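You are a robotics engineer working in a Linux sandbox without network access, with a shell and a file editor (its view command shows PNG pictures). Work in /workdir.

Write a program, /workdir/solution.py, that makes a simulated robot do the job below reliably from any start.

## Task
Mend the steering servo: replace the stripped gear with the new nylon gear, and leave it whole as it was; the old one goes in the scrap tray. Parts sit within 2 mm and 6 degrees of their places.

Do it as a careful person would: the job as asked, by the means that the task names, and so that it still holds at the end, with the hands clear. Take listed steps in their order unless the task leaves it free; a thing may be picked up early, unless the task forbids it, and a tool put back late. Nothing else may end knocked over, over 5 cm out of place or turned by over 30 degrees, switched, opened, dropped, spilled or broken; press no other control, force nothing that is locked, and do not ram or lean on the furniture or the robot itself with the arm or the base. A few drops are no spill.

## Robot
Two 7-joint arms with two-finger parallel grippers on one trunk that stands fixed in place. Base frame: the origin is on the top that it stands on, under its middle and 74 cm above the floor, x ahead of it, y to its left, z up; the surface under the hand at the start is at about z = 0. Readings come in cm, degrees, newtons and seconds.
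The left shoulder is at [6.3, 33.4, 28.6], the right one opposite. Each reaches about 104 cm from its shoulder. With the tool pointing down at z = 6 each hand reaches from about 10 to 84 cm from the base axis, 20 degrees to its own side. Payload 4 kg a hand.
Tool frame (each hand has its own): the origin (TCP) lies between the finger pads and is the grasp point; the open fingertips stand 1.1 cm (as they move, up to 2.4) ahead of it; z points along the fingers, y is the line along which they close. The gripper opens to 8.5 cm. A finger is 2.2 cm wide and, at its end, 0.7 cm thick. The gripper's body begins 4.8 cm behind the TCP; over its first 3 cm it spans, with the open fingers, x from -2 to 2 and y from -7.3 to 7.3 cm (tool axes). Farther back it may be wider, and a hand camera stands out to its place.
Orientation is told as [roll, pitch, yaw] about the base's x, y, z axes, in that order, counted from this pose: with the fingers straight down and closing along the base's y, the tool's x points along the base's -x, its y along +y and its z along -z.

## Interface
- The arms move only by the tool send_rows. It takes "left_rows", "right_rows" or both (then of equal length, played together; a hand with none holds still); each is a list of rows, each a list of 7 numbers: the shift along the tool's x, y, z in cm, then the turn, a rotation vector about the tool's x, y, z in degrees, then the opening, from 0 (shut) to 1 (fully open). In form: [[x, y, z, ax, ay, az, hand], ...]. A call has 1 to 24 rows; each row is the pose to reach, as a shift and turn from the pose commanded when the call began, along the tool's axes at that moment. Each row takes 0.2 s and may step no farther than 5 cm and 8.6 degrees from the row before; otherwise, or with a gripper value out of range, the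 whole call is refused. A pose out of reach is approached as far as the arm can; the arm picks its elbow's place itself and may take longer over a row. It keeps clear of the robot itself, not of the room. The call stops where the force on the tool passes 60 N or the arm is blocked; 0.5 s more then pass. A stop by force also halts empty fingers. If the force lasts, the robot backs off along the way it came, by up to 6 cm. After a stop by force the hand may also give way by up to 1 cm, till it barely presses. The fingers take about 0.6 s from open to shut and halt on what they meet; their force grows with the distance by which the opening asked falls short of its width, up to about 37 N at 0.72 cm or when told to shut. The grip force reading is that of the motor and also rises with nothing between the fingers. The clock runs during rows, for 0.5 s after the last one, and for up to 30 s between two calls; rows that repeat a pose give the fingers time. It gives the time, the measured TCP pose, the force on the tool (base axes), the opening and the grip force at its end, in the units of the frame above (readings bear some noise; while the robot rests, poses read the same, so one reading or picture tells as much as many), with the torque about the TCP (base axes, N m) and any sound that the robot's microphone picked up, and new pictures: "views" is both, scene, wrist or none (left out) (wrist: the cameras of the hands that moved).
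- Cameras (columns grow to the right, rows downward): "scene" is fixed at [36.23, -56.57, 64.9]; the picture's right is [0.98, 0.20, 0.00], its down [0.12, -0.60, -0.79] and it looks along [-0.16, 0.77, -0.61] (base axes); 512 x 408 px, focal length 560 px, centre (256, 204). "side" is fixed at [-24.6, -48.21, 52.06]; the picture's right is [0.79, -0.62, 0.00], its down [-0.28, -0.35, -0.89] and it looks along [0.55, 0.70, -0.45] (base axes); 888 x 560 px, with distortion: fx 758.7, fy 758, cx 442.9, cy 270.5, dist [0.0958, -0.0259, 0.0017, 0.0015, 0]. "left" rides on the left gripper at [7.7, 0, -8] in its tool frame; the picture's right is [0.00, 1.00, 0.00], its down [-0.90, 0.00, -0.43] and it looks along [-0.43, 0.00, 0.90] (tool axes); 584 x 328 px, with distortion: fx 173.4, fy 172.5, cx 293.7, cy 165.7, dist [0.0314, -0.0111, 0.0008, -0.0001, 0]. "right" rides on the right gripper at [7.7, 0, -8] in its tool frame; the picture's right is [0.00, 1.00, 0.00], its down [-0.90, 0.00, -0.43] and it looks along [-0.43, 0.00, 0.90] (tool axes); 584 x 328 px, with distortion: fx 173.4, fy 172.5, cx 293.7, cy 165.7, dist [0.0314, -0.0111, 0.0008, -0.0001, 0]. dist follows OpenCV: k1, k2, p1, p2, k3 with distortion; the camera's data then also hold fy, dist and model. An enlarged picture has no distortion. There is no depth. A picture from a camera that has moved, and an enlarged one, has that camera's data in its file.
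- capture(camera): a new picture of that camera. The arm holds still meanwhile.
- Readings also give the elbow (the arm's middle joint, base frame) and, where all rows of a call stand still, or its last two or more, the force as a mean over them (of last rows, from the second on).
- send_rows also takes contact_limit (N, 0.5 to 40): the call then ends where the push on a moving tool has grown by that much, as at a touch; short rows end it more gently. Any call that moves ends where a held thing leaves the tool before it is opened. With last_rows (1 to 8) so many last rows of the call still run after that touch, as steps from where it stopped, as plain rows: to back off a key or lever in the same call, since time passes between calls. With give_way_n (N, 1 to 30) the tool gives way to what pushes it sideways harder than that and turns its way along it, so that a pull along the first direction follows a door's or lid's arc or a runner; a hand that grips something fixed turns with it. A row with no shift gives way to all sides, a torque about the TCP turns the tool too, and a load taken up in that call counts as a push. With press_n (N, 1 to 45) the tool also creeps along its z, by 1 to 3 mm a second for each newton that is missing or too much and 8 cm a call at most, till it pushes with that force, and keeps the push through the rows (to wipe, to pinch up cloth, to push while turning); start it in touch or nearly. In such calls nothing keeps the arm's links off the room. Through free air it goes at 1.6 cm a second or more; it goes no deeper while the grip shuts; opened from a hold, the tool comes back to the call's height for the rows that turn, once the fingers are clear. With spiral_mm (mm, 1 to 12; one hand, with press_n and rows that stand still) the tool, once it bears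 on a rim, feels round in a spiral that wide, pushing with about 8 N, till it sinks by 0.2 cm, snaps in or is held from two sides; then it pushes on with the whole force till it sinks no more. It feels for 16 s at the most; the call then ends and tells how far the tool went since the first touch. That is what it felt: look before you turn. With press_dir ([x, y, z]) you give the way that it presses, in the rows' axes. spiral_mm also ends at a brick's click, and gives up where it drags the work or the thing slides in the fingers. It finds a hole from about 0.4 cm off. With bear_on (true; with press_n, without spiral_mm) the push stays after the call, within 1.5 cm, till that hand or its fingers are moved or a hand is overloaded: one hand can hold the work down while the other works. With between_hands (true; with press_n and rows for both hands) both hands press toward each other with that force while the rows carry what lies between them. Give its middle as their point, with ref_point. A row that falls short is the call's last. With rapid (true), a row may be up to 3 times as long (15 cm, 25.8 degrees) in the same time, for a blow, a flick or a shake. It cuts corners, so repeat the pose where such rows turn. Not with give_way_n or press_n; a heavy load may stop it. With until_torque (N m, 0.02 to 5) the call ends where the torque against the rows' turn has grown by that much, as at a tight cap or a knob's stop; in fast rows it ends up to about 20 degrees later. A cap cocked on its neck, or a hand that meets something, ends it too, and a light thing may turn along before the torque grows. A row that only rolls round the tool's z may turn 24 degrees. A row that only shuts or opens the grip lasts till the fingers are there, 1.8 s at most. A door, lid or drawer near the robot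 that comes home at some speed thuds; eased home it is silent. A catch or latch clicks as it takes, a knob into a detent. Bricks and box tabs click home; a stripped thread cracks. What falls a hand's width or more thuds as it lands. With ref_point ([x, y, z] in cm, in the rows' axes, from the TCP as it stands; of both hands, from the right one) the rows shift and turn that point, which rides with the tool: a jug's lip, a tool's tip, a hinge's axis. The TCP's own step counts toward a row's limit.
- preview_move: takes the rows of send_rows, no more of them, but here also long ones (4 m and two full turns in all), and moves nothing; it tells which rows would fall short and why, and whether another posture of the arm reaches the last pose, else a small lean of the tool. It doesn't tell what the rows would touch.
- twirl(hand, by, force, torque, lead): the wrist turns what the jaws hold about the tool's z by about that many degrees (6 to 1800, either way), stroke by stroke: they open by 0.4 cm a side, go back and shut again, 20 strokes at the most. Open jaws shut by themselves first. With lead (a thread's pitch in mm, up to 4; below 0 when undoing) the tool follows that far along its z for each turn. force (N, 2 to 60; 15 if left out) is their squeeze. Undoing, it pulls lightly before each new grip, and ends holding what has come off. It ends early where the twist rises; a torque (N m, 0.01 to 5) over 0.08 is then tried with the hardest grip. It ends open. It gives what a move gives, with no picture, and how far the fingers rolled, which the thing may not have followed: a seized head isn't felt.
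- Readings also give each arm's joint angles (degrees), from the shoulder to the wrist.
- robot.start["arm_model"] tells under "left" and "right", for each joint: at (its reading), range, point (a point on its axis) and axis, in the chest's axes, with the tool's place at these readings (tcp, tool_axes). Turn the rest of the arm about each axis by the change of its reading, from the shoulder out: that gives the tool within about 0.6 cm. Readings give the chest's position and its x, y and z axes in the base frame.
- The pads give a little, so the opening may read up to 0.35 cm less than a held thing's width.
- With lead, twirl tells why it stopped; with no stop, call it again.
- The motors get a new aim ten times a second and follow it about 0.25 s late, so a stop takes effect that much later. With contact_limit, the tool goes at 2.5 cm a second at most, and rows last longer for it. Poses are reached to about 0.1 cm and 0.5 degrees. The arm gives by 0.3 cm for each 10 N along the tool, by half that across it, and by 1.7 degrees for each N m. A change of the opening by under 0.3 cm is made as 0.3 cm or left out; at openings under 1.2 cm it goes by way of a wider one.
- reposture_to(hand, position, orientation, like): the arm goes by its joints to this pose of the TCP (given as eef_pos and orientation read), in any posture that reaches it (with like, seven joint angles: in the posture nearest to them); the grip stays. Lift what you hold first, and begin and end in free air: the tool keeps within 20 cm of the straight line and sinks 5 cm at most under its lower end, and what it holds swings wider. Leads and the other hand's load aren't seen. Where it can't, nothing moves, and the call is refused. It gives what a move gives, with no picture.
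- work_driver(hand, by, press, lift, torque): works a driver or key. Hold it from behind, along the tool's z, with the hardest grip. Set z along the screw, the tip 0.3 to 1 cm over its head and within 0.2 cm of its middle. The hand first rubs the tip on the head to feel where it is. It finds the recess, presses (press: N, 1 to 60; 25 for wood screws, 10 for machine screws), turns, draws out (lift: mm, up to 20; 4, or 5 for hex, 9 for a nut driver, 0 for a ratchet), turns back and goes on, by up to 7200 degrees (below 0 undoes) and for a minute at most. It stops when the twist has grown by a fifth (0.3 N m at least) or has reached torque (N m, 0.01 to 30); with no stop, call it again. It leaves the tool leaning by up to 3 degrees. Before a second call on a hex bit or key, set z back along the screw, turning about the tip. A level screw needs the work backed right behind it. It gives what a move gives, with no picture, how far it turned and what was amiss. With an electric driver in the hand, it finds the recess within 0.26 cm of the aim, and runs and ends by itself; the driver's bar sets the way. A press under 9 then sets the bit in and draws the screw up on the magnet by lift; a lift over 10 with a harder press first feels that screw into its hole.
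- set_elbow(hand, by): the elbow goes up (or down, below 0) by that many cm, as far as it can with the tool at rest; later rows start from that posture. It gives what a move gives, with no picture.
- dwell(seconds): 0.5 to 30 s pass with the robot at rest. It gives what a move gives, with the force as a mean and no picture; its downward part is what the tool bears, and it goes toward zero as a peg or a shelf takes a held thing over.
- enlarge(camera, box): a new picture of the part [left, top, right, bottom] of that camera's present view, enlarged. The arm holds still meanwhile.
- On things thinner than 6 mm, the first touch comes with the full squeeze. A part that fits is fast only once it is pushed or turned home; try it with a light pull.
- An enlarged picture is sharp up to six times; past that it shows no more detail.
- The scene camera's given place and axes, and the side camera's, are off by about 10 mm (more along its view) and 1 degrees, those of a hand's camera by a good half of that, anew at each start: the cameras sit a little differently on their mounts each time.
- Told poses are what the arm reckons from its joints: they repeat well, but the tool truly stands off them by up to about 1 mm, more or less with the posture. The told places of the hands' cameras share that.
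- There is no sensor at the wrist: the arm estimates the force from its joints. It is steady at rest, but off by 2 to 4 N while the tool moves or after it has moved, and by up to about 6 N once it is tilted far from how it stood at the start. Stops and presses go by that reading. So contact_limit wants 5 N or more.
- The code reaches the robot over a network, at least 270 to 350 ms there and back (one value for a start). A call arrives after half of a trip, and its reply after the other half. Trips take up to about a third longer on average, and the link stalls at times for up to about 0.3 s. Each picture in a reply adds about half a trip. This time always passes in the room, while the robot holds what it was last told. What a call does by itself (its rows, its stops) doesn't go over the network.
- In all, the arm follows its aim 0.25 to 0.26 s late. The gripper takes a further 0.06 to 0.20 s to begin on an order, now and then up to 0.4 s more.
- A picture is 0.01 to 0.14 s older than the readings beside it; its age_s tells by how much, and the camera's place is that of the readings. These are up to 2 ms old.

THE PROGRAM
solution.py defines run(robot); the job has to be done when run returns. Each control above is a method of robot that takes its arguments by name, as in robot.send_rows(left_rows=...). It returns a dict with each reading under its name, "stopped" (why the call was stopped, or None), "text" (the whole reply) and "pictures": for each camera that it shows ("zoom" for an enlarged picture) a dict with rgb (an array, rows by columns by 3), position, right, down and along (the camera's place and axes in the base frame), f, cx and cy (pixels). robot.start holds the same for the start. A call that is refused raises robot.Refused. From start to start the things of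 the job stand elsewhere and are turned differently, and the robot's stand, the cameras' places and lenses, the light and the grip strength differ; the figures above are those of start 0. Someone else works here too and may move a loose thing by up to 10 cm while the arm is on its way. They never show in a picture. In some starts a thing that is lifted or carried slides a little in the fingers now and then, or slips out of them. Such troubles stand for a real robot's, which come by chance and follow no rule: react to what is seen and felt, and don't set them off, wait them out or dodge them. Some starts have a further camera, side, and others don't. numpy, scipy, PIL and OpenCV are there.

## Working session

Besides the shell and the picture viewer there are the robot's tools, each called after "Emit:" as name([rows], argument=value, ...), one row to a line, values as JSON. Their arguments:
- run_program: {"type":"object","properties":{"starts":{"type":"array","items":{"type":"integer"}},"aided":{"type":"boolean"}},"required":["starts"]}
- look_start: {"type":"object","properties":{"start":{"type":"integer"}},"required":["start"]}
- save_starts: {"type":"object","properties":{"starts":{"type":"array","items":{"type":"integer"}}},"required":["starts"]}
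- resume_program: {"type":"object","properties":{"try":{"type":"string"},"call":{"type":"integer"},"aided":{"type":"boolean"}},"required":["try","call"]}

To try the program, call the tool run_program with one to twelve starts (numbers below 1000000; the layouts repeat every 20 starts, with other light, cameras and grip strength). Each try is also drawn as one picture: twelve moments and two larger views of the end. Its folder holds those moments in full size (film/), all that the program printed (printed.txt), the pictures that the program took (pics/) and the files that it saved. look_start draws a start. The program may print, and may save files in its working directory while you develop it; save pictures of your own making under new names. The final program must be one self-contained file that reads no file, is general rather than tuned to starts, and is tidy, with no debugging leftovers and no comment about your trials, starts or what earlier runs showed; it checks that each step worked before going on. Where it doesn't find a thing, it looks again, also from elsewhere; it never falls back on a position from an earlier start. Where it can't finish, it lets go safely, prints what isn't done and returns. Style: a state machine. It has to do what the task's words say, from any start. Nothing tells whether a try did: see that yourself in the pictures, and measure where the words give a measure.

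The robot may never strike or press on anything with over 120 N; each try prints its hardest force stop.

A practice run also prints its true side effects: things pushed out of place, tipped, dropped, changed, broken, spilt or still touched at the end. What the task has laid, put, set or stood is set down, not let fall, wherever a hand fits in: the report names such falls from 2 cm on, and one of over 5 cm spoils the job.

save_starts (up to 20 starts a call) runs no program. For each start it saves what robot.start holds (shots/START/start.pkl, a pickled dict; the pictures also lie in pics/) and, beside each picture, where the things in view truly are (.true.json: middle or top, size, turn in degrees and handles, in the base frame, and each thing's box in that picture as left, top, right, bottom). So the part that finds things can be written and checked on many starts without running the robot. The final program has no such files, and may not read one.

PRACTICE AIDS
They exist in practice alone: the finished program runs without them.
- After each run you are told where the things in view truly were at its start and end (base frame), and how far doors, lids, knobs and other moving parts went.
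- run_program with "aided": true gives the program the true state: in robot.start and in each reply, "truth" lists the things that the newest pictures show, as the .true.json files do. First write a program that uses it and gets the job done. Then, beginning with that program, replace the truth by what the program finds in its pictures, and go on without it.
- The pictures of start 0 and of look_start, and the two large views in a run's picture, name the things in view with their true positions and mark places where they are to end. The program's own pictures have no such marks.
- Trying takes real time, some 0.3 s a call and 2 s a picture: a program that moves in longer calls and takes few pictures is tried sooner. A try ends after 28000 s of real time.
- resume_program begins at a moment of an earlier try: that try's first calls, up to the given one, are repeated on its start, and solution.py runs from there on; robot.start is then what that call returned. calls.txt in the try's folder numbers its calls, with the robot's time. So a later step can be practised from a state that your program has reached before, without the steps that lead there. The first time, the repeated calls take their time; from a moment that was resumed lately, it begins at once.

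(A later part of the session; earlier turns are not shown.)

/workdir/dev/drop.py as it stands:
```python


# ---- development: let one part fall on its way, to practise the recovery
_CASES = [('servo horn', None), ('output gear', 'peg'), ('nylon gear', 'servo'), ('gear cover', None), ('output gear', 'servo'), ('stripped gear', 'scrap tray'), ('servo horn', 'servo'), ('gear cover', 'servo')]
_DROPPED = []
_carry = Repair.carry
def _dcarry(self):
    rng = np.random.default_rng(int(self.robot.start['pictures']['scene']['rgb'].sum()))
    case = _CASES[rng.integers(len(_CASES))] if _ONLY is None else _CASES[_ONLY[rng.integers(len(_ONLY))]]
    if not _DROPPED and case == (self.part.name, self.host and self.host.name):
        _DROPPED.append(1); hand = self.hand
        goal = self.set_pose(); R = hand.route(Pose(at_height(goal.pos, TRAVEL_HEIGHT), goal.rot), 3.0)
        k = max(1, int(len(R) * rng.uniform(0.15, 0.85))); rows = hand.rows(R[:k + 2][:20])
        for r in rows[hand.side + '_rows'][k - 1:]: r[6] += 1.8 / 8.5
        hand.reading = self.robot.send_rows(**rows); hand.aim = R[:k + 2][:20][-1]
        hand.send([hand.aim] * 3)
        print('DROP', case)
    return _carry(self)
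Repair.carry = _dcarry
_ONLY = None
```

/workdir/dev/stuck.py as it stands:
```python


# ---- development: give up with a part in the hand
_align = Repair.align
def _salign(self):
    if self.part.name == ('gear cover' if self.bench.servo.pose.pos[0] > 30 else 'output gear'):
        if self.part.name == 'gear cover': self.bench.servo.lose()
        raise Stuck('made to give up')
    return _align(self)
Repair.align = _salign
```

```bash
cd /workdir && grep -n "did not get" -B8 runs/040_start143/log.txt | cut -c1-330; grep -n "stopped 0.4" -B32 -A22 runs/040_start144/log.txt | sed 's/"stopped in row \([0-9]*\).*/r\1/' | cut -c1-220 | grep -v elbow
```

```text
135-      elbow right [ 30.82 -38.71  62.1 ] y 28.9 shoulder y 6.6 wrist [30.18 -9.21 51.19] span 41 tilt 1
136-      send  at [30.61 -9.37 20.19] err [-0.08  0.09  0.19] F [-0.7 -0.4  4.8] w 1.22 ['the right upper arm leant on something, up to 53 N', 'hardest press of base, trunk or arm so far: 53 N']
137-      L046 n=124 share 0.13 [30.09 -9.67  2.36] yaw 37.2 tilt 89.6 (1.1s)
138-      elbow right [ 32.31 -37.1   61.19] y 28.9 shoulder y 6.6 wrist [32.31 -7.31 51.28] span 44 tilt 1
139-      send  at [32.67 -7.45 20.28] err [-0.02  0.1   0.28] F [-3.3 -0.3  2.1] w 1.22 ['the right upper arm leant on something, up to 61 N', 'hardest press of base, trunk or arm so far: 61 N']
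140-      L047 n=124 share 0.32 [28.99 -6.22  1.13] yaw 49.5 tilt 72.8 (2.0s)
141-      elbow right [ 32.31 -36.99  61.19] y 28.8 shoulder y 6.6 wrist [33.31 -7.12 51.53] span 44 tilt 1
142-      send  at [33.91 -7.28 20.54] err [-0.76  0.67  0.54] F [-1.7 -0.7  2.5] w 1.22 ['the right upper arm leant on something, up to 63 N', 'hardest press of base, trunk or arm so far: 61 N', 'stopped in row 2 (right hand): the arm was blocked (upper arm on something outside); the commanded pose is now the measured one']
143:SEARCH: the right hand did not get where it was sent
179-         output gear in servo: [ 1.73 -0.01  4.4 ] yaw 0.3 tilt 0.0 
180- 302.2 PLAN right gear cover -> servo
181-      grasp [23.37 -2.84  3.9 ] yaw -160.2 tilt 0.0 berth [21.32  8.9   5.18] yaw -151.1 tilt 0.0 goal [21.32  8.9   7.98] yaw -151.1 tilt 0.0 lift 0.0 (0.1s)
182- 302.2 APPROACH right gear cover -> servo
183-      L065 n=1 share 0.89 [23.37 -2.86  1.14] yaw -160.2 tilt 0.4 (0.2s)
184-      L066 n=1 share 0.89 [23.36 -2.86  1.11] yaw -160.2 tilt 0.4 (0.1s)
185- 309.9 GRASP right gear cover -> servo
186-      send {'contact_limit': 6.0} at [23.35 -2.89  3.93] err [-0.01 -0.01  0.03] F [ 0.6 -0.2  0.6] w 4.64 
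187- 322.3 CARRY right gear cover -> servo
188-      L067 n=1 share 0.64 [21.14  8.87  1.1 ] yaw -151.4 tilt 0.0 (0.2s)
189-      L068 n=1 share 0.83 [18.63  7.33 11.14] yaw -151.5 tilt 0.5 (0.2s)
190-         gear cover in hand: [ 0.03  0.09 -2.86] yaw -0.1 tilt 0.6 [-0.47 -0.35  0.  ]
191- 324.1 ALIGN right gear cover -> servo
192-      L069 n=1 share 0.79 [21.43  8.93  9.45] yaw -151.0 tilt 0.4 (1.6s)
193-         gear cover in hand: [-0.02  0.19 -2.87] yaw -0.1 tilt 0.4 [-0.34 -0.12  0.  ]
194- 330.3 INSERT right gear cover -> servo
195-      send {'contact_limit': 6.0} at [21.19  9.1   8.46] err [-0.   -0.02  1.03] F [-0.6  1.5  2.3] w 3.48 [r15
196-      send {'contact_limit': 6.0} at [21.17  9.2   8.47] err [-0.02 -0.    1.03] F [-0.5  0.3  0.2] w 3.48 [r8
197-      send {'contact_limit': 6.0} at [21.23  9.16  8.45] err [-0.03  0.02  1.01] F [-1.   2.   1.5] w 3.48 [r8
198-      send {'contact_limit': 6.0} at [21.11  9.14  8.44] err [0.01 0.   0.95] F [0.3 0.3 1.6] w 3.48 [r8
199-      send {'contact_limit': 6.0} at [21.24  9.06  8.48] err [-0.02 -0.03  1.04] F [0.8 0.1 2.1] w 3.48 [r8
200-      send {'contact_limit': 6.0} at [21.29  9.15  8.48] err [0.   0.01 1.  ] F [-0.4  0.   0.6] w 3.48 [r9
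201-      send {'contact_limit': 6.0} at [21.15  9.04  8.43] err [ 0.02 -0.01  0.98] F [-0.5  0.7  1. ] w 3.48 [r8
202-      send {'contact_limit': 6.0} at [21.22  9.25  8.45] err [-0.02  0.    0.98] F [-0.4 -0.3  0.6] w 3.48 [r8
203- 368.9 FEEL right gear cover -> servo
204-      send {'press_n': 8, 'press_dir': [-0.0030277044855344885, -0.006370411048740383, 0.9999751251249308]} at [21.23  9.28  8.44] err [-0.01  0.03 -0.01] F [-0.9 -2.1  8.4] w 3.48 
205-      send {'press_n': 10, 'press_dir': [-0.0030277044855344885, -0.006370411048740383, 0.9999751251249308], 'spiral_mm': 3} at [21.11  9.15  8.31] err [-0.13 -0.1  -0.14] F [ 3.7 -5.7  9.7] w 3.48 ['the right tool w
206-      send {'press_n': 8, 'press_dir': [-0.0030277044855344885, -0.006370411048740383, 0.9999751251249308]} at [21.1   9.18  8.34] err [-0.22 -0.05 -0.11] F [ 2.9 -4.2  7.7] w 3.48 
207-      send {'press_n': 10, 'press_dir': [-0.0030277044855344885, -0.006370411048740383, 0.9999751251249308], 'spiral_mm': 3} at [21.24  9.18  8.34] err [-0.08 -0.05 -0.11] F [ 2.3 -4.3  8.1] w 3.48 ['the right tool w
208-      send {'press_n': 8, 'press_dir': [-0.0030277044855344885, -0.006370411048740383, 0.9999751251249308]} at [21.22  9.17  8.34] err [-0.06 -0.02 -0.11] F [ 2.5 -3.2  7.7] w 3.48 
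209-      send {'press_n': 2, 'press_dir': [-0.0030277044855344885, -0.006370411048740383, 0.9999751251249308]} at [21.21  9.17  8.43] err [-0.07 -0.02 -0.02] F [ 1.8 -2.5  2.3] w 3.48 
210- 412.6 VERIFY right gear cover -> servo
211:VERIFY: the gear cover stopped 0.4 cm short of its seat
212- 412.6 RECOVER right gear cover -> servo
213-      TRUE steering servo [21.1, 9.0, 4.1] -152.0 0; nylon gear [21.1, 8.9, 6.3] -2.0 0; gear cover [21.3, 9.2, 6.9] -157.0 1; blue servo horn [17.2, 18.1, 1.7] -150.0 0; stripped gear [24.2, -14.9, 2.3] 180.0 0; lea
214- 416.5 PLAN right gear cover -> servo
215-      grasp [21.05  9.33 14.02] yaw -156.7 tilt 0.3 berth [21.32  8.96  5.18] yaw -151.2 tilt 0.0 goal [21.2   9.14  8.05] yaw -151.1 tilt 0.4 lift 0.0 (0.0s)
216- 416.5 CARRY right gear cover -> servo
217-      L070 n=1 share 0.54 [21.12  8.87  1.1 ] yaw -152.0 tilt 0.0 (0.2s)
218-      L071 n=1 share 0.84 [18.45  7.65 11.19] yaw -151.1 tilt 0.9 (0.1s)
219-         gear cover in hand: [ 0.04  0.11 -2.85] yaw 0.1 tilt 1.0 [-0.71 -0.72  0.  ]
220- 418.2 ALIGN right gear cover -> servo
221-      L072 n=1 share 0.81 [21.27  9.06  9.44] yaw -151.5 tilt 0.1 (0.1s)
222-         gear cover in hand: [ 0.02  0.09 -2.8 ] yaw 0.1 tilt 0.9 [-0.43 -0.76  0.  ]
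223- 422.8 INSERT right gear cover -> servo
224-      send {'contact_limit': 6.0} at [21.15  9.14  8.46] err [-0.06  0.06  1.12] F [-0.2  0.1  1.3] w 3.48 [r16
225-      send {'contact_limit': 6.0} at [21.22  9.1   8.45] err [-0.01  0.05  1.05] F [-0.3  0.3  1.8] w 3.48 [r8
226-      send {'contact_limit': 6.0} at [21.23  9.07  8.09] err [0.02 0.05 0.72] F [-1.1 -0.3  1.6] w 3.48 [r12
227- 440.9 VERIFY right gear cover -> servo
228-      L073 n=1 share 0.75 [21.3   8.93  5.26] yaw -151.5 tilt 0.6 (0.1s)
229-         gear cover in hand: [ 0.04  0.14 -2.83] yaw 0.1 tilt 1.2 [ 0.03 -1.15  0.  ]
230- 440.9 SNAP right gear cover -> servo
231-      send {'press_n': 26, 'press_dir': [-0.013532967385711202, -0.00693647441998901, 0.9998843653724966]} at [21.25  9.05  8.  ] err [ 0.04  0.03 -0.09] F [-2.2 -7.2 26.2] w 3.48 ['heard: snap']
232-      send {'press_n': 2, 'press_dir': [-0.013532967385711202, -0.00693647441998901, 0.9998843653724966]} at [21.25  9.05  8.  ] err [ 0.04  0.03 -0.09] F [-1.2 -0.7  2.3] w 3.48 
233- 446.3 RELEASE right gear cover -> servo
```

```bash
cd /workdir && ls && wc -l src/*.py && cat build.sh && awk 'length>100' src/*.py | head
```

```text
build.sh
dev
pics
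runs
shots
solution.py
src
start0
   17 src/00_head.py
  159 src/10_geometry.py
   94 src/20_shapes.py
  209 src/25_models.py
  377 src/30_vision.py
  212 src/40_hand.py
  389 src/50_bench.py
  548 src/60_machine.py
 2005 total
#!/bin/bash
cd /workdir
python - <<'PY'
import glob
parts = [open(f).read().strip('\n') for f in sorted(glob.glob('src/*.py'))]
open('solution.py', 'w').write('\n\n\n'.join(parts) + '\n')
PY
if [ "$1" = final ]; then :
elif [ "$1" = drop ]; then cat dev/debug.py dev/drop.py >> solution.py; [ -n "$2" ] && echo "_ONLY = [$2]" >> solution.py
elif [ "$1" = stuck ]; then cat dev/debug.py dev/stuck.py >> solution.py
else cat dev/debug.py >> solution.py; fi
python -c "import ast;ast.parse(open('/workdir/solution.py').read())" && wc -l solution.py
```

```bash
cd /workdir && cat src/00_head.py src/10_geometry.py src/20_shapes.py
```

```text
"""Mend the steering servo: swap its stripped gear for the nylon one and close it again.

Every thing is found by fitting the edges of its model to pictures from a hand camera.
A state machine then moves one part at a time, and looks after each move to see that
the part is where it should be.  Lengths are in cm, angles in degrees, forces in N.
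"""

from copy import copy
from dataclasses import dataclass
from enum import Enum, auto
from itertools import product

import cv2
import numpy as np
from scipy.optimize import least_squares, linprog
from scipy.spatial.transform import Rotation

# ---------------------------------------------------------------------------
# Geometry
# ---------------------------------------------------------------------------

UP = np.array([0.0, 0.0, 1.0])
POINTING_DOWN = np.diag([-1.0, 1.0, -1.0])


def vec(*values):
    return np.array(values, float)


def norm(v):
    return np.linalg.norm(v, axis=-1)


def unit(v):
    return v / np.maximum(norm(v), 1e-9)[..., None]


def wrap(angle, period=360.0):
    return (angle + period / 2) % period - period / 2


def heading(angle):
    a = np.radians(angle)
    return np.stack([np.cos(a), np.sin(a), 0.0 * a], -1)


def bearing(v):
    return np.degrees(np.arctan2(v[1], v[0]))


def turn(rotation_vector):
    return Rotation.from_rotvec(rotation_vector, degrees=True).as_matrix()


def turn_vector(matrix):
    return Rotation.from_matrix(matrix).as_rotvec(degrees=True)


def least_turn(start, end):
    """The rotation vector that takes one direction to the other."""
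    hinge = np.cross(start, end)
    angle = np.degrees(np.arctan2(norm(hinge), start @ end))
    return (unit(hinge) if norm(hinge) > 1e-8 else vec(1, 0, 0)) * angle


def at_height(point, z):
    return vec(point[0], point[1], z)


class Pose:
    """A rigid placement.  Its rotation is a yaw about z followed by a lean."""

    def __init__(self, pos=(0, 0, 0), rot=None):
        self.pos = np.array(pos, float)
        self.rot = np.eye(3) if rot is None else rot

    @classmethod
    def of(cls, pos, yaw=0.0, lean=(0, 0, 0)):
        return cls(pos, turn(lean) @ turn(yaw * UP))

    def __matmul__(self, other):
        return Pose(self.out(other.pos), self.rot @ other.rot)

    def inverse(self):
        return Pose(-self.pos @ self.rot, self.rot.T)

    def out(self, points):
        return np.asarray(points, float) @ self.rot.T + self.pos

    def into(self, points):
        return (np.asarray(points, float) - self.pos) @ self.rot

    def shifted(self, shift):
        return Pose(self.pos + shift, self.rot)

    def spun(self, angle):
        return Pose(self.pos, self.rot @ turn(angle * UP))

    def swung(self, rotation_vector, pivot):
        rot = turn(rotation_vector)
        return Pose(pivot + rot @ (self.pos - pivot), rot @ self.rot)

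    def angle_to(self, other):
        return norm(turn_vector(self.rot.T @ other.rot))

    @property
    def axis(self):
        return self.rot[:, 2]

    @property
    def tilt(self):
        return np.degrees(np.arccos(np.clip(self.axis[2], -1, 1)))

    @property
    def lean(self):
        return least_turn(UP, self.axis)

    @property
    def yaw(self):
        return bearing((turn(-self.lean) @ self.rot)[:, 0])

    @property
    def upright(self):
        return Pose.of(self.pos, self.yaw)


def differ(pose, other, distance=0.4, angle=4.0):
    return norm(pose.pos - other.pos) > distance or pose.angle_to(other) > angle


def nudged(pose, change):
    return Pose(pose.pos + change[:3], turn(change[3:]) @ pose.rot)


class Block:
    """An upright box, or with one half width a cylinder, in some frame."""

    def __init__(self, half, low, high, centre=(0, 0)):
        self.round = np.isscalar(half)
        self.half = vec(*np.broadcast_to(half, 2), (high - low) / 2)
        self.centre = vec(*centre, (high + low) / 2)

    def shifted(self, shift):
        block = Block(self.half[0] if self.round else self.half[:2], -self.half[2], self.half[2])
        block.centre = self.centre + shift
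        return block

    def corners(self):
        """Points along the rims of the bottom and of the top."""
        rim = heading(np.arange(0, 360, 15 if self.round else 45))
        rim = rim if self.round else np.round(rim)
        return self.centre + self.half * np.vstack([rim - UP, rim + UP])

    def distance(self, points):
        q = np.abs(points - self.centre)
        if self.round:
            q = np.stack([norm(q[..., :2]), q[..., 2]], -1) - self.half[1:]
        else:
            q = q - self.half
        return norm(np.maximum(q, 0)) + np.minimum(q.max(-1), 0)

    def hides(self, points, eye):
        """Which of the lines from the points to the eye pass through the block."""
        start, way = points - self.centre, eye - points
        way = np.where(np.abs(way) < 1e-9, 1e-9, way)
        a, b = (-self.half - start) / way, (self.half - start) / way
        enter = np.maximum(np.minimum(a, b).max(-1), 0)
        leave = np.minimum(np.maximum(a, b).min(-1), 1)
        hit = enter < leave
        if self.round:
            s, w = start[:, :2], way[:, :2]
            nearest = np.minimum(np.maximum(-(s * w).sum(-1) / (w * w).sum(-1), enter), leave)
            hit &= norm(s + nearest[:, None] * w) < self.half[0]
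        return hit


class Shape:
    """The edges of a part as sample points, and the blocks that make up its body.

    A sample has a point, a direction, the normals of the two faces that meet there,
    a radius if the edge is rounded and shows only as a silhouette, and the least
    cosine between a face's normal and the line of sight at which it shows.
    """

    def __init__(self, *blocks):
        self.blocks = list(blocks)
        self.samples = np.zeros((0, 14))

    def plus(self, other=None, shift=(0, 0, 0)):
        """A copy, to which another shape may be joined."""
        other = other or Shape()
        shape = Shape(*self.blocks, *(block.shifted(shift) for block in other.blocks))
        shape.samples = np.vstack([self.samples, other.samples + np.pad(shift, (0, 11))])
        return shape

    def edge(self, points, direction, face_a, face_b, radius=0.0, least=0.02):
        columns = np.broadcast_arrays(points, direction, face_a, face_b)
        rows = np.hstack([*columns, np.full((len(points), 2), (radius, least))])
        self.samples = np.vstack([self.samples, rows])
        return self

    def ring(self, radius, z, centre=(0, 0), facing=1, count=48):
        out = heading((np.arange(count) + 0.5) * 360 / count)
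        return self.edge(vec(*centre, z) + radius * out, np.cross(UP, out), facing * UP, out)

    def line(self, start, end, face_a, face_b, radius=0.0, step=0.25):
        start, end = vec(*start), vec(*end)
        count = max(1, int(norm(end - start) / step + 0.5))
        share = (np.arange(count) + 0.5) / count
        return self.edge(start + share[:, None] * (end - start), unit(end - start),
                         face_a, face_b, radius)

    def rod(self, radius, low, high, centre=(0, 0), step=0.1):
        for side in (1, -1):
            ends = [(*centre, low), (*centre, high)][::side]
            self.line(*ends, np.zeros(3), np.zeros(3), radius, step)
        return self

    def teeth(self, count, root, tip, z, facing=1, widths=(0.25, 0.25), phase=0.0, centre=(0, 0)):
        """The outline of a toothed face; from behind, only the tips of the teeth show."""
        land, gap = widths[0] / 2, widths[1] / 2
        share = vec(gap - 0.5, -land, land, 0.5 - gap, 0.5 + gap)
        angles = (np.arange(count)[:, None] + share) * 360 / count + phase
        corners = heading(angles) * vec(root, tip, tip, root, root)[:, None] + vec(*centre, z)
        for k in range(4):
            along = unit(corners[:, k + 1] - corners[:, k])
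            flank, least = (np.cross(along, UP), 0.02) if k == 1 else (facing * UP, 0.25)
            self.edge(corners[:, k:k + 2].mean(1), along, facing * UP, flank, 0.0, least)
        return self

    def ridges(self, count, radius, low, high):
        """The stripes that a ring of teeth shows from the side."""
        out = heading(np.arange(count) * 360 / count)
        for z in np.linspace(low, high, 4)[1:-1]:
            self.edge(radius * out + z * UP, UP, out, out, 0.0, 0.8)
        return self

    def box(self, half, low, high, radius, centre=(0, 0), step=0.25, foot=True):
        """A box whose top and upright edges are rounded."""
        middle = vec(*centre, 0)
        reach = vec(*half, 0) - radius * vec(1, 1, 0)
        for angle in range(0, 360, 90):
            out, along = heading(angle), heading(angle + 90.0)
            start, end = middle + reach * (out - along), middle + reach * (out + along)
            top, rim = (high - radius) * UP, low * UP + radius * out
            self.line(start + top, end + top, UP, out, radius, step)
            if foot:
                self.line(start + rim, end + rim, -UP, out, 0.0, step)
                self.line(end + low * UP, end + top, out, along, radius, step)
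        return self

    def seen(self, pose, view, cover=()):
        """The visible samples: their points and directions in the part's frame."""
        point, direction, face_a, face_b = (self.samples[:, k:k + 3] for k in (0, 3, 6, 9))
        radius, least = self.samples[:, 12:].T
        eye = pose.into(view.pose.pos)
        ray = unit(eye - point)
        front_a, front_b = (ray * face_a).sum(1) > least, (ray * face_b).sum(1) > least
        rod = norm(face_a) == 0
        shows = np.where(radius > 0, (front_a != front_b) | rod, front_a | front_b)
        across = unit(np.cross(direction, ray))
        side = np.where((across * (face_a + face_b)).sum(1) < 0, -1.0, 1.0)
        point = point + (radius * side)[:, None] * across
        point, direction, ray = point[shows], direction[shows], ray[shows]
        keep = view.clear(pose.out(point), cover)
        for block in self.blocks:
            keep &= ~block.hides(point + 0.06 * ray, eye)
        return point[keep], direction[keep]
```

```bash
cd /workdir && cat src/25_models.py src/30_vision.py
```

```text
# ---------------------------------------------------------------------------
# The things of the job.  Each model has its origin at its foot, with z up.
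# ---------------------------------------------------------------------------

BOARD_TOP = 1.1
BOARD_HALF = vec(22.0, 9.5)
BOARD_COLOUR = (99, 130, 158)
PIN_SPACING = 1.7
DECK = 4.4
BRASS_GEAR = vec(-PIN_SPACING, 0, DECK + 0.2)
PEG_SHOULDER = 0.5
PEG_ENTRY = 1.0
TRAY_FLOOR = 0.4
TRAY_RIM = vec(4.11, 3.36, 0)
TIPPED = 8.0                # a part that leans more than this is not upright


@dataclass
class Model:
    plain: Shape        # the edges that look the same however a round thing is spun
    outline: Shape      # these and smooth stand-ins for the teeth, for the coarse search
    detail: Shape       # all edges
    colour: tuple
    period: float = 360.0       # the spin after which it looks the same
    tilts: tuple = (0,)         # the tilts at which it can be set down

    def __post_init__(self):
        self.blocks = self.plain.blocks
        self.corners = np.vstack([block.corners() for block in self.blocks])
        self.core = np.vstack([(3 * block.corners() + block.centre) / 4 for block in self.blocks])
        self.hull = np.vstack([self.corners, self.detail.samples[:, :3]])
        self.radius = norm(self.corners[:, :2]).max()
        self.height = self.corners[:, 2].max()
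        self.middle = self.height / 2 * UP
        self.round = self.period < 90
        self.grain = max(0.09, 0.04 * self.radius)      # of the coarse search

    def bottom(self, pose):
        return pose.out(self.hull)[:, 2].min()

    def lying(self, rot, place):
        """The pose in which the thing, so turned, lies with its middle over the place."""
        pose = Pose(place - rot @ self.middle, rot)
        return pose.shifted((place[2] - self.bottom(pose)) * UP)

    def lookalikes(self, pose, eye):
        """Poses that could be taken for this one: end for end, turned over or leaning back."""
        waist = pose.out(max(self.blocks, key=lambda block: block.half[0]).centre)
        axes = [pose.axis] if self.period == 360 else []
        if pose.tilt > TIPPED and 180 in self.tilts:
            axes += [pose.rot[:, 0], unit(eye - waist) if self.round else pose.rot[:, 1]]
        return [pose.swung(180 * axis, waist) for axis in axes]

    def footprint(self, pose):
        """An upright frame under the thing's middle, and how far it extends along its axes."""
        foot = at_height(pose.out(self.middle), self.bottom(pose))
        frame = Pose.of(foot, bearing(pose.rot[:, 0]))
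        return frame, np.abs(frame.into(pose.out(self.corners))[:, :2]).max(0)


@dataclass
class Grip:
    height: float       # the place on the thing's axis
    width: float
    depth: float        # how far the fingertips reach past that place
    spin: float = 0.0   # of the line along which the fingers close, from the thing's y
    floor: float = 0.2  # how far the fingertips stay above the thing's lowest point


@dataclass
class Handling:
    seat: np.ndarray    # its foot's place in the servo
    entry: float        # how far above that it comes free
    grip: Grip
    spare: Grip = None  # for when it lies so that the usual grip is not to be had
    pitch: float = 360.0    # it fits its seat at spins this far apart
    alike: float = 360.0    # and is as it was at spins this far apart
    snaps: bool = False


def wheel(shape, low, high, centre=(0, 0), phase=0.0):
    for z, facing in ((high, 1), (low, -1)):
        shape.teeth(36, 1.15, 1.258, z, facing, (0.27, 0.18), phase, centre)
    return shape


def pinion(shape, z, centre=(0, 0), phase=0.0):
    return shape.teeth(12, 0.388, 0.494, z, 1, (0.28, 0.23), phase, centre)


def gear_model(colour):
    low, high, top = 0.467, 0.943, 1.6
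    plain = Shape(Block(0.33, 0.02, low), Block(1.14, low, high), Block(0.4, high, top))
    plain.ridges(72, 1.25, low, high).ring(0.165, top, count=20)
    plain.ring(0.35, 0, facing=-1, count=20).ring(0.165, 0, facing=-1, count=20)
    outline = plain.plus().ring(1.2, high).ring(1.22, low, facing=-1).ring(0.44, top, count=20)
    detail = pinion(wheel(plain.plus(), low, high), top, phase=-2.5)
    return Model(plain, outline, detail, colour, 30.0, (0, 34, 66, 138, 180))


def output_gear_model():
    low, high, collar, top = 1.03, 1.53, 2.32, 3.25
    plain = Shape(Block(0.33, 0.02, top - 0.02), Block(1.14, low, high), Block(0.45, high, collar))
    plain.ridges(72, 1.25, low, high)
    plain.rod(0.35, 0.1, 0.9).rod(0.467, 1.65, 2.25).rod(0.379, 2.5, 3.1)
    plain.ring(0.35, 0, facing=-1, count=24).ring(0.17, 0, facing=-1, count=16)
    plain.ring(0.379, top - 0.097, count=24).ring(0.292, top, count=20)
    outline = plain.plus().ring(1.2, high).ring(1.22, low, facing=-1)
    detail = wheel(plain.plus(), low, high)
    return Model(plain, outline, detail, (170, 165, 160), 10.0, (0, 57, 115, 180))


def horn_model():
    low, top = 0.835, 1.25
    plain = Shape(Block(0.6, 0.02, low), Block(1.27, low, top))
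    plain.ring(1.293, top).ring(1.293, low, facing=-1)
    plain.ring(0.64, 0, facing=-1, count=24).ring(0.39, 0, facing=-1, count=20)
    detail = plain.plus()
    for angle in range(0, 360, 45):
        detail.ring(0.115, top, 0.954 * heading(angle)[:2], count=8)
    return Model(plain, plain, detail, (48, 81, 148), 45.0, (0, 50, 78, 180))


def cover_model():
    top = 2.47
    shape = Shape(Block((3.92, 1.66), 0.02, top - 0.06))
    shape.box((4.01, 1.752), 0.07, top, 0.16).ring(0.52, top, (1.9, 0), count=24)
    hollow = vec(3.72, 1.46, 0)
    for angle in range(0, 360, 90):
        out, along = heading(angle), heading(angle + 90.0)
        shape.line(hollow * (out - along), hollow * (out + along), -UP, -UP)
    return Model(shape, shape, shape, (168, 55, 52), 360.0, (0, 90, 180))


def servo_model():
    plate, clamp, brass = 1.0, 2.145, BRASS_GEAR[:2]
    plain = Shape(Block((5.7, 3.5), 0, plate - 0.05), Block((3.95, 1.7), 0, 4.1, (-0.2, 0)),
                  Block((3.7, 1.5), 0, DECK, (-0.2, 0)), Block(1.14, DECK, 4.72, brass),
                  Block(0.42, DECK, 5.3, brass), Block((3.15, 2.6), 0, clamp - 0.05))
    plain.box((5.8, 3.6), 0, plate, 0.15, foot=False)
    for side in (1, -1):
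        plain.box((3.215, 0.43), plate, clamp, 0.05, (0, 2.215 * side), foot=False)
        plain.line((1.71 + 0.59 * side, -3.5, plate), (1.71, -2.7, plate), UP, UP, step=0.12)
        for end in (1, -1):
            plain.ring(0.31, 2.28, (2.4 * end, 2.2 * side), count=12)
    outline = plain.plus().ring(1.2, 4.736, brass)
    teeth = pinion(wheel(Shape(), DECK, 4.736, brass, 3.8), 5.325, brass, 11.4)
    teeth.teeth(9, 0.222, 0.32, 4.83, 1, (0.28, 0.23), 14.9, (-3.268, 0))
    teeth.samples = teeth.samples[::3]
    return Model(plain, outline, plain.plus(teeth), (70, 70, 70))


def peg_model():
    shape = Shape(Block(0.98, 0, PEG_SHOULDER - 0.02), Block(0.13, 0, PEG_SHOULDER + PEG_ENTRY))
    shape.ring(1.02, PEG_SHOULDER).ring(1.05, 0, facing=-1).rod(0.145, 0.7, 1.3)
    return Model(shape, shape, shape, (202, 164, 116), 0.0)


def tray_model():
    top = 2.6
    shape = Shape(Block((3.7, 2.95), 0.1, TRAY_FLOOR - 0.05))
    for angle in range(0, 360, 90):
        out, along = heading(angle), heading(angle + 90.0)
        middle, reach = TRAY_RIM * out, (TRAY_RIM - 0.5) * along
        wall = np.abs(0.12 * out + (TRAY_RIM - 0.15) * along)
        shape.blocks.append(Block(wall[:2], 1.2, top - 0.1, middle[:2]))
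        for inset, z, face, radius in ((0.0, top - 0.16, UP, 0.16), (0.19, 0.2, -UP, 0.2)):
            centre = middle - inset * out + z * UP
            shape.line(centre - reach, centre + reach, face, out - 0.13 * UP, radius)
    return Model(shape, shape, shape, (236, 200, 53), 180.0)


class Thing:
    """Something on the bench, with what it sits on and where; without a place it is lost."""

    def __init__(self, name, model, handling=None):
        self.name, self.model, self.handling = name, model, handling
        self.home = handling and Pose(handling.seat)
        self.host = self.place = self.last_seen = None

    @property
    def pose(self):
        if self.host is None or self.place is None:
            return self.place
        return self.host.pose and self.host.pose @ self.place

    @property
    def middle(self):
        return self.pose.out(self.model.middle)

    def clear_opening(self, width):
        """The opening at which fingers that grip the thing at that width are clear of it."""
        return min(max(width, self.handling.grip.width) + JAW_PLAY, FULL_OPENING)

    def steadied(self, pose):
        """The pose, with its last spin if the part is round and its face is not to be seen."""
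        if self.pose and self.model.round and pose.tilt > 45:
            return pose.spun(-(self.pose.inverse() @ pose).yaw)
        return pose

    def lose(self):
        self.last_seen = self.middle if self.pose else self.last_seen
        self.host = self.place = None

    def put(self, pose, host=None):
        self.host = host
        self.place = host.pose.inverse() @ pose if host else pose
# ---------------------------------------------------------------------------
# Vision
# ---------------------------------------------------------------------------

SURE_FIT = 0.42             # the share of a model's edges that must show in a picture
DOUBTFUL_FIT = 0.24         # and the share that is worth a closer look
PINNED = 6                  # so many edge samples must hold a fit in every direction
FAINT_EDGE = 0.07
WARMTH = vec(1, -1, 0)      # of a tint: its redness less its blueness
FLAT = (0.003, 0.03)        # the slack in height and lean of a thing that stands flat
PROPPED = (0.1, 1.0)        # of one that rests on an edge
FREE = (0.4, 6.0)           # and of one that may lie anyhow
FINE_STAGES = (0.1, 0.03), (0.06, 0.02), (0.04, 0.015), (0.04, 0.015)


class View:
    """An undistorted picture with its camera's pose, what blocks its sight and its colour cast."""

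    def __init__(self, picture, mount=Pose(), cover=(), cast=0.0):
        u, _, vt = np.linalg.svd(np.stack([picture[k] for k in ("right", "down", "along")], 1))
        self.told = Pose(picture["position"], u @ vt)
        self.pose = self.told @ mount
        self.rgb = picture["rgb"]
        self.f = picture["f"]
        self.centre = vec(picture["cx"], picture["cy"]) - 0.5
        self.size = vec(*self.rgb.shape[1::-1])
        self.cover, self.cast = cover, cast
        self.gradient_cache = {}

    def project(self, points, pose=None):
        q = (pose or self.pose).into(points)
        return self.centre + self.f * q[..., :2] / np.maximum(q[..., 2:], 0.1)

    def contains(self, points):
        pixels = self.project(points)
        return ((pixels > 3) & (pixels < self.size - 4)).all(-1)

    def ray(self, pixels):
        q = (np.asarray(pixels, float) - self.centre) / self.f
        return np.concatenate([q, np.ones_like(q[..., :1])], -1) @ self.pose.rot.T

    def ground(self, pixels, z):
        ray = self.ray(pixels)
        return self.pose.pos + ray * ((z - self.pose.pos[2]) / ray[..., 2:])

    def slid(self, pose, point, z):
        """The pose moved along the line of sight through the point, till its foot is at z."""
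        return pose.shifted(self.ground(self.project(point), point[2] + z - pose.pos[2]) - point)

    def scale(self, point):
        """Pixels for each cm at the point."""
        return self.f / max(self.pose.into(point)[2], 1.0)

    def normals(self, points, directions):
        pixels = self.project(points)
        along = unit(self.project(points + 0.01 * directions) - pixels)
        return pixels, along[:, ::-1] * vec(1, -1)

    def gradients(self, blur):
        """Colour gradients along the columns and the rows, scaled to a step's height."""
        blur = round(max(blur, 0.9) * 4) / 4
        if blur not in self.gradient_cache:
            image = blurred(np.log(self.rgb.astype(np.float32) + 40), blur)
            self.gradient_cache[blur] = [
                cv2.Scharr(image, -1, dx, 1 - dx, scale=2.5 * (blur + 0.4) / 32) for dx in (1, 0)]
        return self.gradient_cache[blur]

    def edge_field(self, blur):
        """Edge directions as doubled angles, of length near 1 on any clear edge."""
        gx, gy = self.gradients(blur)
        xx, yy, xy = (gx * gx).sum(2), (gy * gy).sum(2), (gx * gy).sum(2)
        energy = xx + yy
        level = energy + 0.5 * blurred(energy, 2.5 * blur) + FAINT_EDGE ** 2
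        return np.dstack([(xx - yy) / level, 2 * xy / level])

    def clear(self, points, cover=()):
        """Which of the points lie in the picture with nothing before them."""
        clear = self.contains(points)
        for frame, blocks in (*cover, *self.cover):
            near, far = frame.into(points), frame.into(self.pose.pos)
            for block in blocks:
                clear &= ~block.hides(near, far)
        return clear

    def shows(self, points, cover=()):
        """The same for a grid of points."""
        return self.clear(points.reshape(-1, 3), cover).reshape(points.shape[:2])

    def yellow_outline(self):
        """The view with nothing in it but the filled outline of its largest yellow patch."""
        tints = tint(blurred(self.rgb, 1.0))
        yellow = tints[..., 1] + 1.5 * np.maximum(tints[..., 0], 0) < -0.45
        patches, _ = cv2.findContours(np.uint8(yellow), cv2.RETR_EXTERNAL, cv2.CHAIN_APPROX_SIMPLE)
        view = copy(self)
        view.rgb, view.gradient_cache = np.full_like(self.rgb, 100), {}
        for hull in sorted(map(cv2.convexHull, patches), key=cv2.contourArea)[-1:]:
            cv2.fillConvexPoly(view.rgb, hull, (200, 200, 200))
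        return view

    def colours(self, points):
        """The tints at a grid of points."""
        pixels = self.project(points).astype(np.float32)
        return tint(cv2.remap(self.rgb, pixels, None, cv2.INTER_LINEAR)) - self.cast


def blurred(image, sigma):
    return cv2.GaussianBlur(image, (0, 0), sigma)


def tint(rgb):
    """Redness, blueness and brightness; a change of the light only adds to these."""
    red, green, blue = np.moveaxis(np.log(np.asarray(rgb, float) + 10), -1, 0)
    return np.stack([red - green, blue - green, (red + green + blue) / 3], -1)


def likeness(tints, colour):
    wanted = tint(colour)
    spread = 0.12 + 0.25 * norm(wanted[:2])
    return np.exp(-0.5 * norm((tints - wanted) / vec(spread, spread, 0.5)) ** 2)


def bluish(tints):
    return (tints[..., 0] < -0.05) & (tints[..., 1] > 0.04) & (tints[..., 1] < 0.42)


def doubled(normals):
    return np.stack([normals[:, 0] ** 2 - normals[:, 1] ** 2, 2 * normals[:, 0] * normals[:, 1]], 1)


def pinning(normals):
    """How many of the edge samples hold a fit in its weakest direction."""
    return np.linalg.eigvalsh(normals.T @ normals)[0]


def scan(shape, view, guesses, radius, grain, cover=()):
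    """Slides each guessed pose over the picture; gives (score, pose), best first."""
    scale = view.scale(guesses[0].pos)
    stride = max(1, int(grain * scale))
    steps = int(radius * scale / stride) + 1
    field = view.edge_field(grain * scale)[::stride, ::stride]
    field = np.pad(field, ((steps, steps + 1), (steps, steps + 1), (0, 0)))
    windows = np.lib.stride_tricks.sliding_window_view(field, (2 * steps + 1,) * 2, (0, 1))
    results = []
    for guess in guesses:
        points, directions = shape.seen(guess, view, cover)
        pixels, normals = view.normals(guess.out(points), directions @ guess.rot.T)
        if pinning(normals) < PINNED:
            continue
        column, row = np.round(pixels / stride).astype(int).T
        scores = np.tensordot(doubled(normals).astype(np.float32), windows[row, column], 2)
        best = np.unravel_index(scores.argmax(), scores.shape)
        middle = guess.out(points.mean(0))
        moved = view.ground(view.project(middle) + stride * (vec(*best[::-1]) - steps), middle[2])
        results.append((scores[best] / np.sqrt(len(points) + 10), guess.shifted(moved - middle)))
    return sorted(results, key=lambda result: -result[0])


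class Match:
    """For each visible sample of a shape, the edge found nearest to it in a view."""

    def __init__(self, shape, pose, view, reach, blur, cover=()):
        self.view = view
        points, directions = shape.seen(pose, view, cover)
        self.points, self.visible = points, len(points)
        self.normals = self.pixels = np.zeros((0, 2))
        if not len(points):
            return
        pixels, normals = view.normals(pose.out(points), directions @ pose.rot.T)
        scale = view.scale(pose.pos)
        reach = max(reach * scale, 1.5)
        offsets = np.linspace(-reach - 1, reach + 1, 2 * int(min(reach, 12)) + 7)
        probes = (pixels[:, None] + offsets[:, None] * normals[:, None]).astype(np.float32)
        gx, gy = (cv2.remap(gradient, probes, None, cv2.INTER_LINEAR)
                  for gradient in view.gradients(blur * scale))
        nx, ny = normals[:, 0, None, None], normals[:, 1, None, None]
        across, along = norm(gx * nx + gy * ny), norm(gx * ny - gy * nx)
        before, peak, after = across[:, :-2], across[:, 1:-1], across[:, 2:]
        good = (peak > before) & (peak >= after) & (peak > FAINT_EDGE)
        good &= along[:, 1:-1] < 0.6 * peak
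        merit = good * peak ** 0.5 * np.exp(-(offsets[1:-1] / reach) ** 2)
        rows = np.flatnonzero(good.any(1))
        best = merit.argmax(1)[rows]
        a, b, c = before[rows, best], peak[rows, best], after[rows, best]
        shift = offsets[1 + best] + (offsets[1] - offsets[0]) * (a - c) / (2 * (a - 2 * b + c))
        self.points, self.normals = points[rows], normals[rows]
        self.pixels = pixels[rows] + shift[:, None] * self.normals

    def errors(self, pose, camera=None):
        offsets = self.view.project(pose.out(self.points), camera) - self.pixels
        return (offsets * self.normals).sum(1)


@dataclass
class Fit:
    pose: Pose = None
    fitting: int = 0        # so many of the visible edge samples lie on an edge in the picture
    visible: int = 0
    pinning: float = 0.0

    @property
    def share(self):
        return self.fitting / (self.visible + 10)

    @property
    def evidence(self):
        """The samples that speak for the fit, less those that speak against it."""
        return 2 * self.fitting - self.visible

    @property
    def merit(self):
        return self.fitting * self.share * min(self.pinning / (2 * PINNED), 1)


def refine(shape, view, pose, slack, stages, cover=()):
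    """Pulls the shape's edges onto those in the view.

    slack is how far the height (cm) and the lean (degrees) may stray from the guess;
    each stage is the reach of the edge search and the blur, both in cm.
    """
    weight = 1 / vec(5, 5, slack[0], slack[1], slack[1], 20)
    change = np.zeros(6)
    for reach, blur in stages:
        match = Match(shape, nudged(pose, change), view, reach, blur, cover)
        spread = max(0.3 * reach * view.scale(pose.pos), 0.5)

        def errors(x):
            return match.errors(nudged(pose, x)) / spread

        for _ in range(4):
            error = errors(change)
            slope = np.stack([(errors(change + d) - error) / 1e-3 for d in 1e-3 * np.eye(6)], 1)
            trust = 0.15 / (1 + error ** 2) ** 2
            change -= np.linalg.solve(slope.T @ (trust[:, None] * slope) + np.diag(weight ** 2),
                                      slope.T @ (trust * error) + weight ** 2 * change)
    normals = match.normals[np.abs(errors(change)) < 2]
    return Fit(nudged(pose, change), len(normals), match.visible, pinning(normals))


def best_fit(model, view, guesses, radius, slack, cover):
    """The best fit of the model near one of the guessed poses."""
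    grain, fits = model.grain, [Fit()]
    stages = (4 * grain, grain), (2 * grain, grain), (0.15, 0.08)
    ranked = [pose for _, pose in scan(model.outline, view, guesses, radius, grain, cover)]
    found = ranked[:3] + [pose for pose in ranked[3:] if pose.tilt < 1][:1]
    for pose in ranked[3:]:
        if len(found) < 7 and all(pose.angle_to(other) > 15 for other in found):
            found.append(pose)
    found = [refine(model.outline, view, pose, slack, stages, cover).pose for pose in found]
    spins = np.unique(np.linspace(-0.5, 0.5, 21) * model.period * model.round)
    for pose in found + guesses * (len(guesses) == 1):
        spun = [pose.spun(spin) for spin in spins]
        for _, start in scan(model.detail, view, spun, max(0.35, 3 * grain), 0.03, cover)[:1]:
            fits.append(refine(model.detail, view, start, slack, FINE_STAGES, cover))
    best = max(fits, key=lambda fit: fit.merit)
    for _ in range(2):
        if slack == FREE and DOUBTFUL_FIT < best.share < (0.55 if model.round else 0.65):
            best = max([best, *jostled(model, view, best.pose, cover)], key=lambda fit: fit.merit)
    return best


def jostled(model, view, pose, cover):
    """Fits from poses that lean a little differently."""
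    leans = range(-6, 7, 3) if model.round else range(-24, 25, 6)
    near = [pose.swung(pose.rot @ change, pose.out(model.middle))
            for change in product(leans, leans, range(-4, 5, 2))]
    ranked = scan(model.detail, view, near, 3 * model.grain, model.grain / 3, cover)
    return [refine(model.detail, view, start, FREE, FINE_STAGES, cover) for _, start in ranked[:6]]


def locate(model, view, guesses, radius, slack, cover=()):
    """The best fit near the guesses, unless a pose that looks much like it is clearly better."""
    fit = best_fit(model, view, guesses, radius, slack, cover)
    for pose in model.lookalikes(fit.pose, view.pose.pos) if fit.pose else ():
        other = best_fit(model, view, [pose], 1.0, slack, cover)
        if other.share > fit.share and other.evidence > fit.evidence + 16:
            fit = other
    return fit


def tumbled(model, view, point, cover):
    """Likely poses of a thing that has fallen onto another, where the view shows the point."""
    guesses = [Pose(view.ground(view.project(point), height) - rot @ model.middle, rot)
               for height in (3.5, 6.0, 8.5) for rot in Rotation.random(800, 0).as_matrix()]
    stages = [(share * model.radius, 0.05 * model.radius) for share in (0.28, 0.16, 0.08, 0.04)]
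    fits = [refine(model.outline, view, pose, (1.5, 15.0), stages, cover)
            for _, pose in scan(model.outline, view, guesses, 2.5, 0.07 * model.radius, cover)[:40]]
    return [fit.pose for fit in sorted(fits, key=lambda fit: -fit.merit)[:8]]


def sight(model, view, pose, cover):
    """The (match, pose) of an upright thing for a camera that may be well off, or None."""
    middle = pose.out(model.middle)
    guesses = [view.slid(pose, middle, BOARD_TOP + rise) for rise in (0, -0.8, 0.8)]
    fit = locate(model, view, guesses, 2.0, (1.0, 1.5), cover)
    if fit.share > SURE_FIT:
        return Match(model.detail, fit.pose, view, 0.05, 0.015, cover), fit.pose
    return None


def solve_mount(sightings):
    """From (match, pose) pairs of one upright thing: the camera's mount, the thing, the misfit."""
    first = sightings[0][1]

    def unpack(x):
        pose = Pose.of((first.pos[0] + x[6], first.pos[1] + x[7], BOARD_TOP), first.yaw + x[8])
        return nudged(Pose(), x[:6]), pose, x[9:].reshape(-1, 3)

    def errors(x):
        camera, pose, strays = unpack(x)
        misses = [match.errors(pose.shifted(stray), match.view.told @ camera) / 3
                  for (match, _), stray in zip(sightings, strays)]
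        return np.concatenate([*misses, x[:6], strays.ravel() / 0.03])

    camera, pose, strays = unpack(least_squares(errors, np.zeros(9 + 3 * len(sightings))).x)
    return camera, pose, norm(strays).max()


def grid(xs, ys, z):
    x, y = np.meshgrid(xs, ys)
    return np.dstack([x, y, np.full(x.shape, z)])


def find_board(view):
    """The board's frame: on the table, x along the board and y away from the robot."""
    step = 0.4
    points = grid(np.arange(-10, 75, step), np.arange(-45, 55, step), BOARD_TOP)
    blue = bluish(view.colours(points)).astype(np.uint8)
    count, labels = cv2.connectedComponents(cv2.morphologyEx(blue, cv2.MORPH_OPEN, np.ones((5, 5))))
    edges = Shape().box(BOARD_HALF, 0, BOARD_TOP, 0.0, step=1.0, foot=False)
    for label in range(1, count):
        region = points[labels == label][:, :2].astype(np.float32)
        centre, size, angle = cv2.minAreaRect(region)
        if size[0] < size[1]:
            size, angle = size[::-1], angle + 90
        filled = len(region) * step ** 2 > 0.5 * np.prod(2 * BOARD_HALF)
        if filled and np.abs(size - 2 * BOARD_HALF).max() < 3:
            stages = (1.5, 0.3), (0.8, 0.2), (0.5, 0.0)
            fit = refine(edges, view, Pose.of((*centre, 0), angle), (1.0, FLAT[1]), stages)
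            if fit.share > 0.55:
                board = Pose.of(at_height(fit.pose.pos, 0), fit.pose.yaw)
                return board.spun(180 * (board.into(vec(0, 0, 0))[1] > 0))
    return None


def colour_cast(view, board):
    """What the camera and the light add to every tint, going by the board's blue."""
    points = board.out(grid(*(np.arange(-half, half, 0.5) for half in BOARD_HALF), BOARD_TOP))
    tints = view.colours(points)
    plain = tints[view.shows(points) & bluish(tints)]
    return view.cast + (np.median(plain, 0) - tint(BOARD_COLOUR) if len(plain) > 100 else 0.0)


def find_leaflet(view, board):
    """The y and the slope of the leaflet's foot, where the bare wood behind the board ends."""
    step, first = 0.2, BOARD_HALF[1] + 0.7
    along = np.arange(-24.0, 25.0)
    points = board.out(grid(along, np.arange(first, 24, step), 0.0))
    wood = view.colours(points) @ WARMTH > 0.4
    ends = view.shows(points).all(0) & ~wood[-5:].any(0)
    x, y = along[ends], first + step * wood.sum(0)[ends]
    if len(x) >= 15:
        line = least_squares(lambda p: p[0] + p[1] * x - y, (np.median(y), 0),
                             loss="cauchy", f_scale=0.3)
        if (np.abs(line.fun) < 0.5).sum() >= 15:
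            return tuple(line.x)
    return first, 0.0


def spots(view, board, model, height):
    """Places on and round the board that have the model's colour and size: (strength, point)."""
    step = 0.25
    points = board.out(grid(np.arange(-36, 36, step), np.arange(-28, 20, step), height))
    like = likeness(view.colours(points), model.colour) * view.shows(points)
    size = model.radius / step
    strength = blurred(like, 0.5 * size) - blurred(like, 1.3 * size)
    peaks = (strength > 0.03) & (strength == cv2.dilate(strength, np.ones((int(2 * size),) * 2)))
    return list(zip(strength[peaks], points[peaks]))
```

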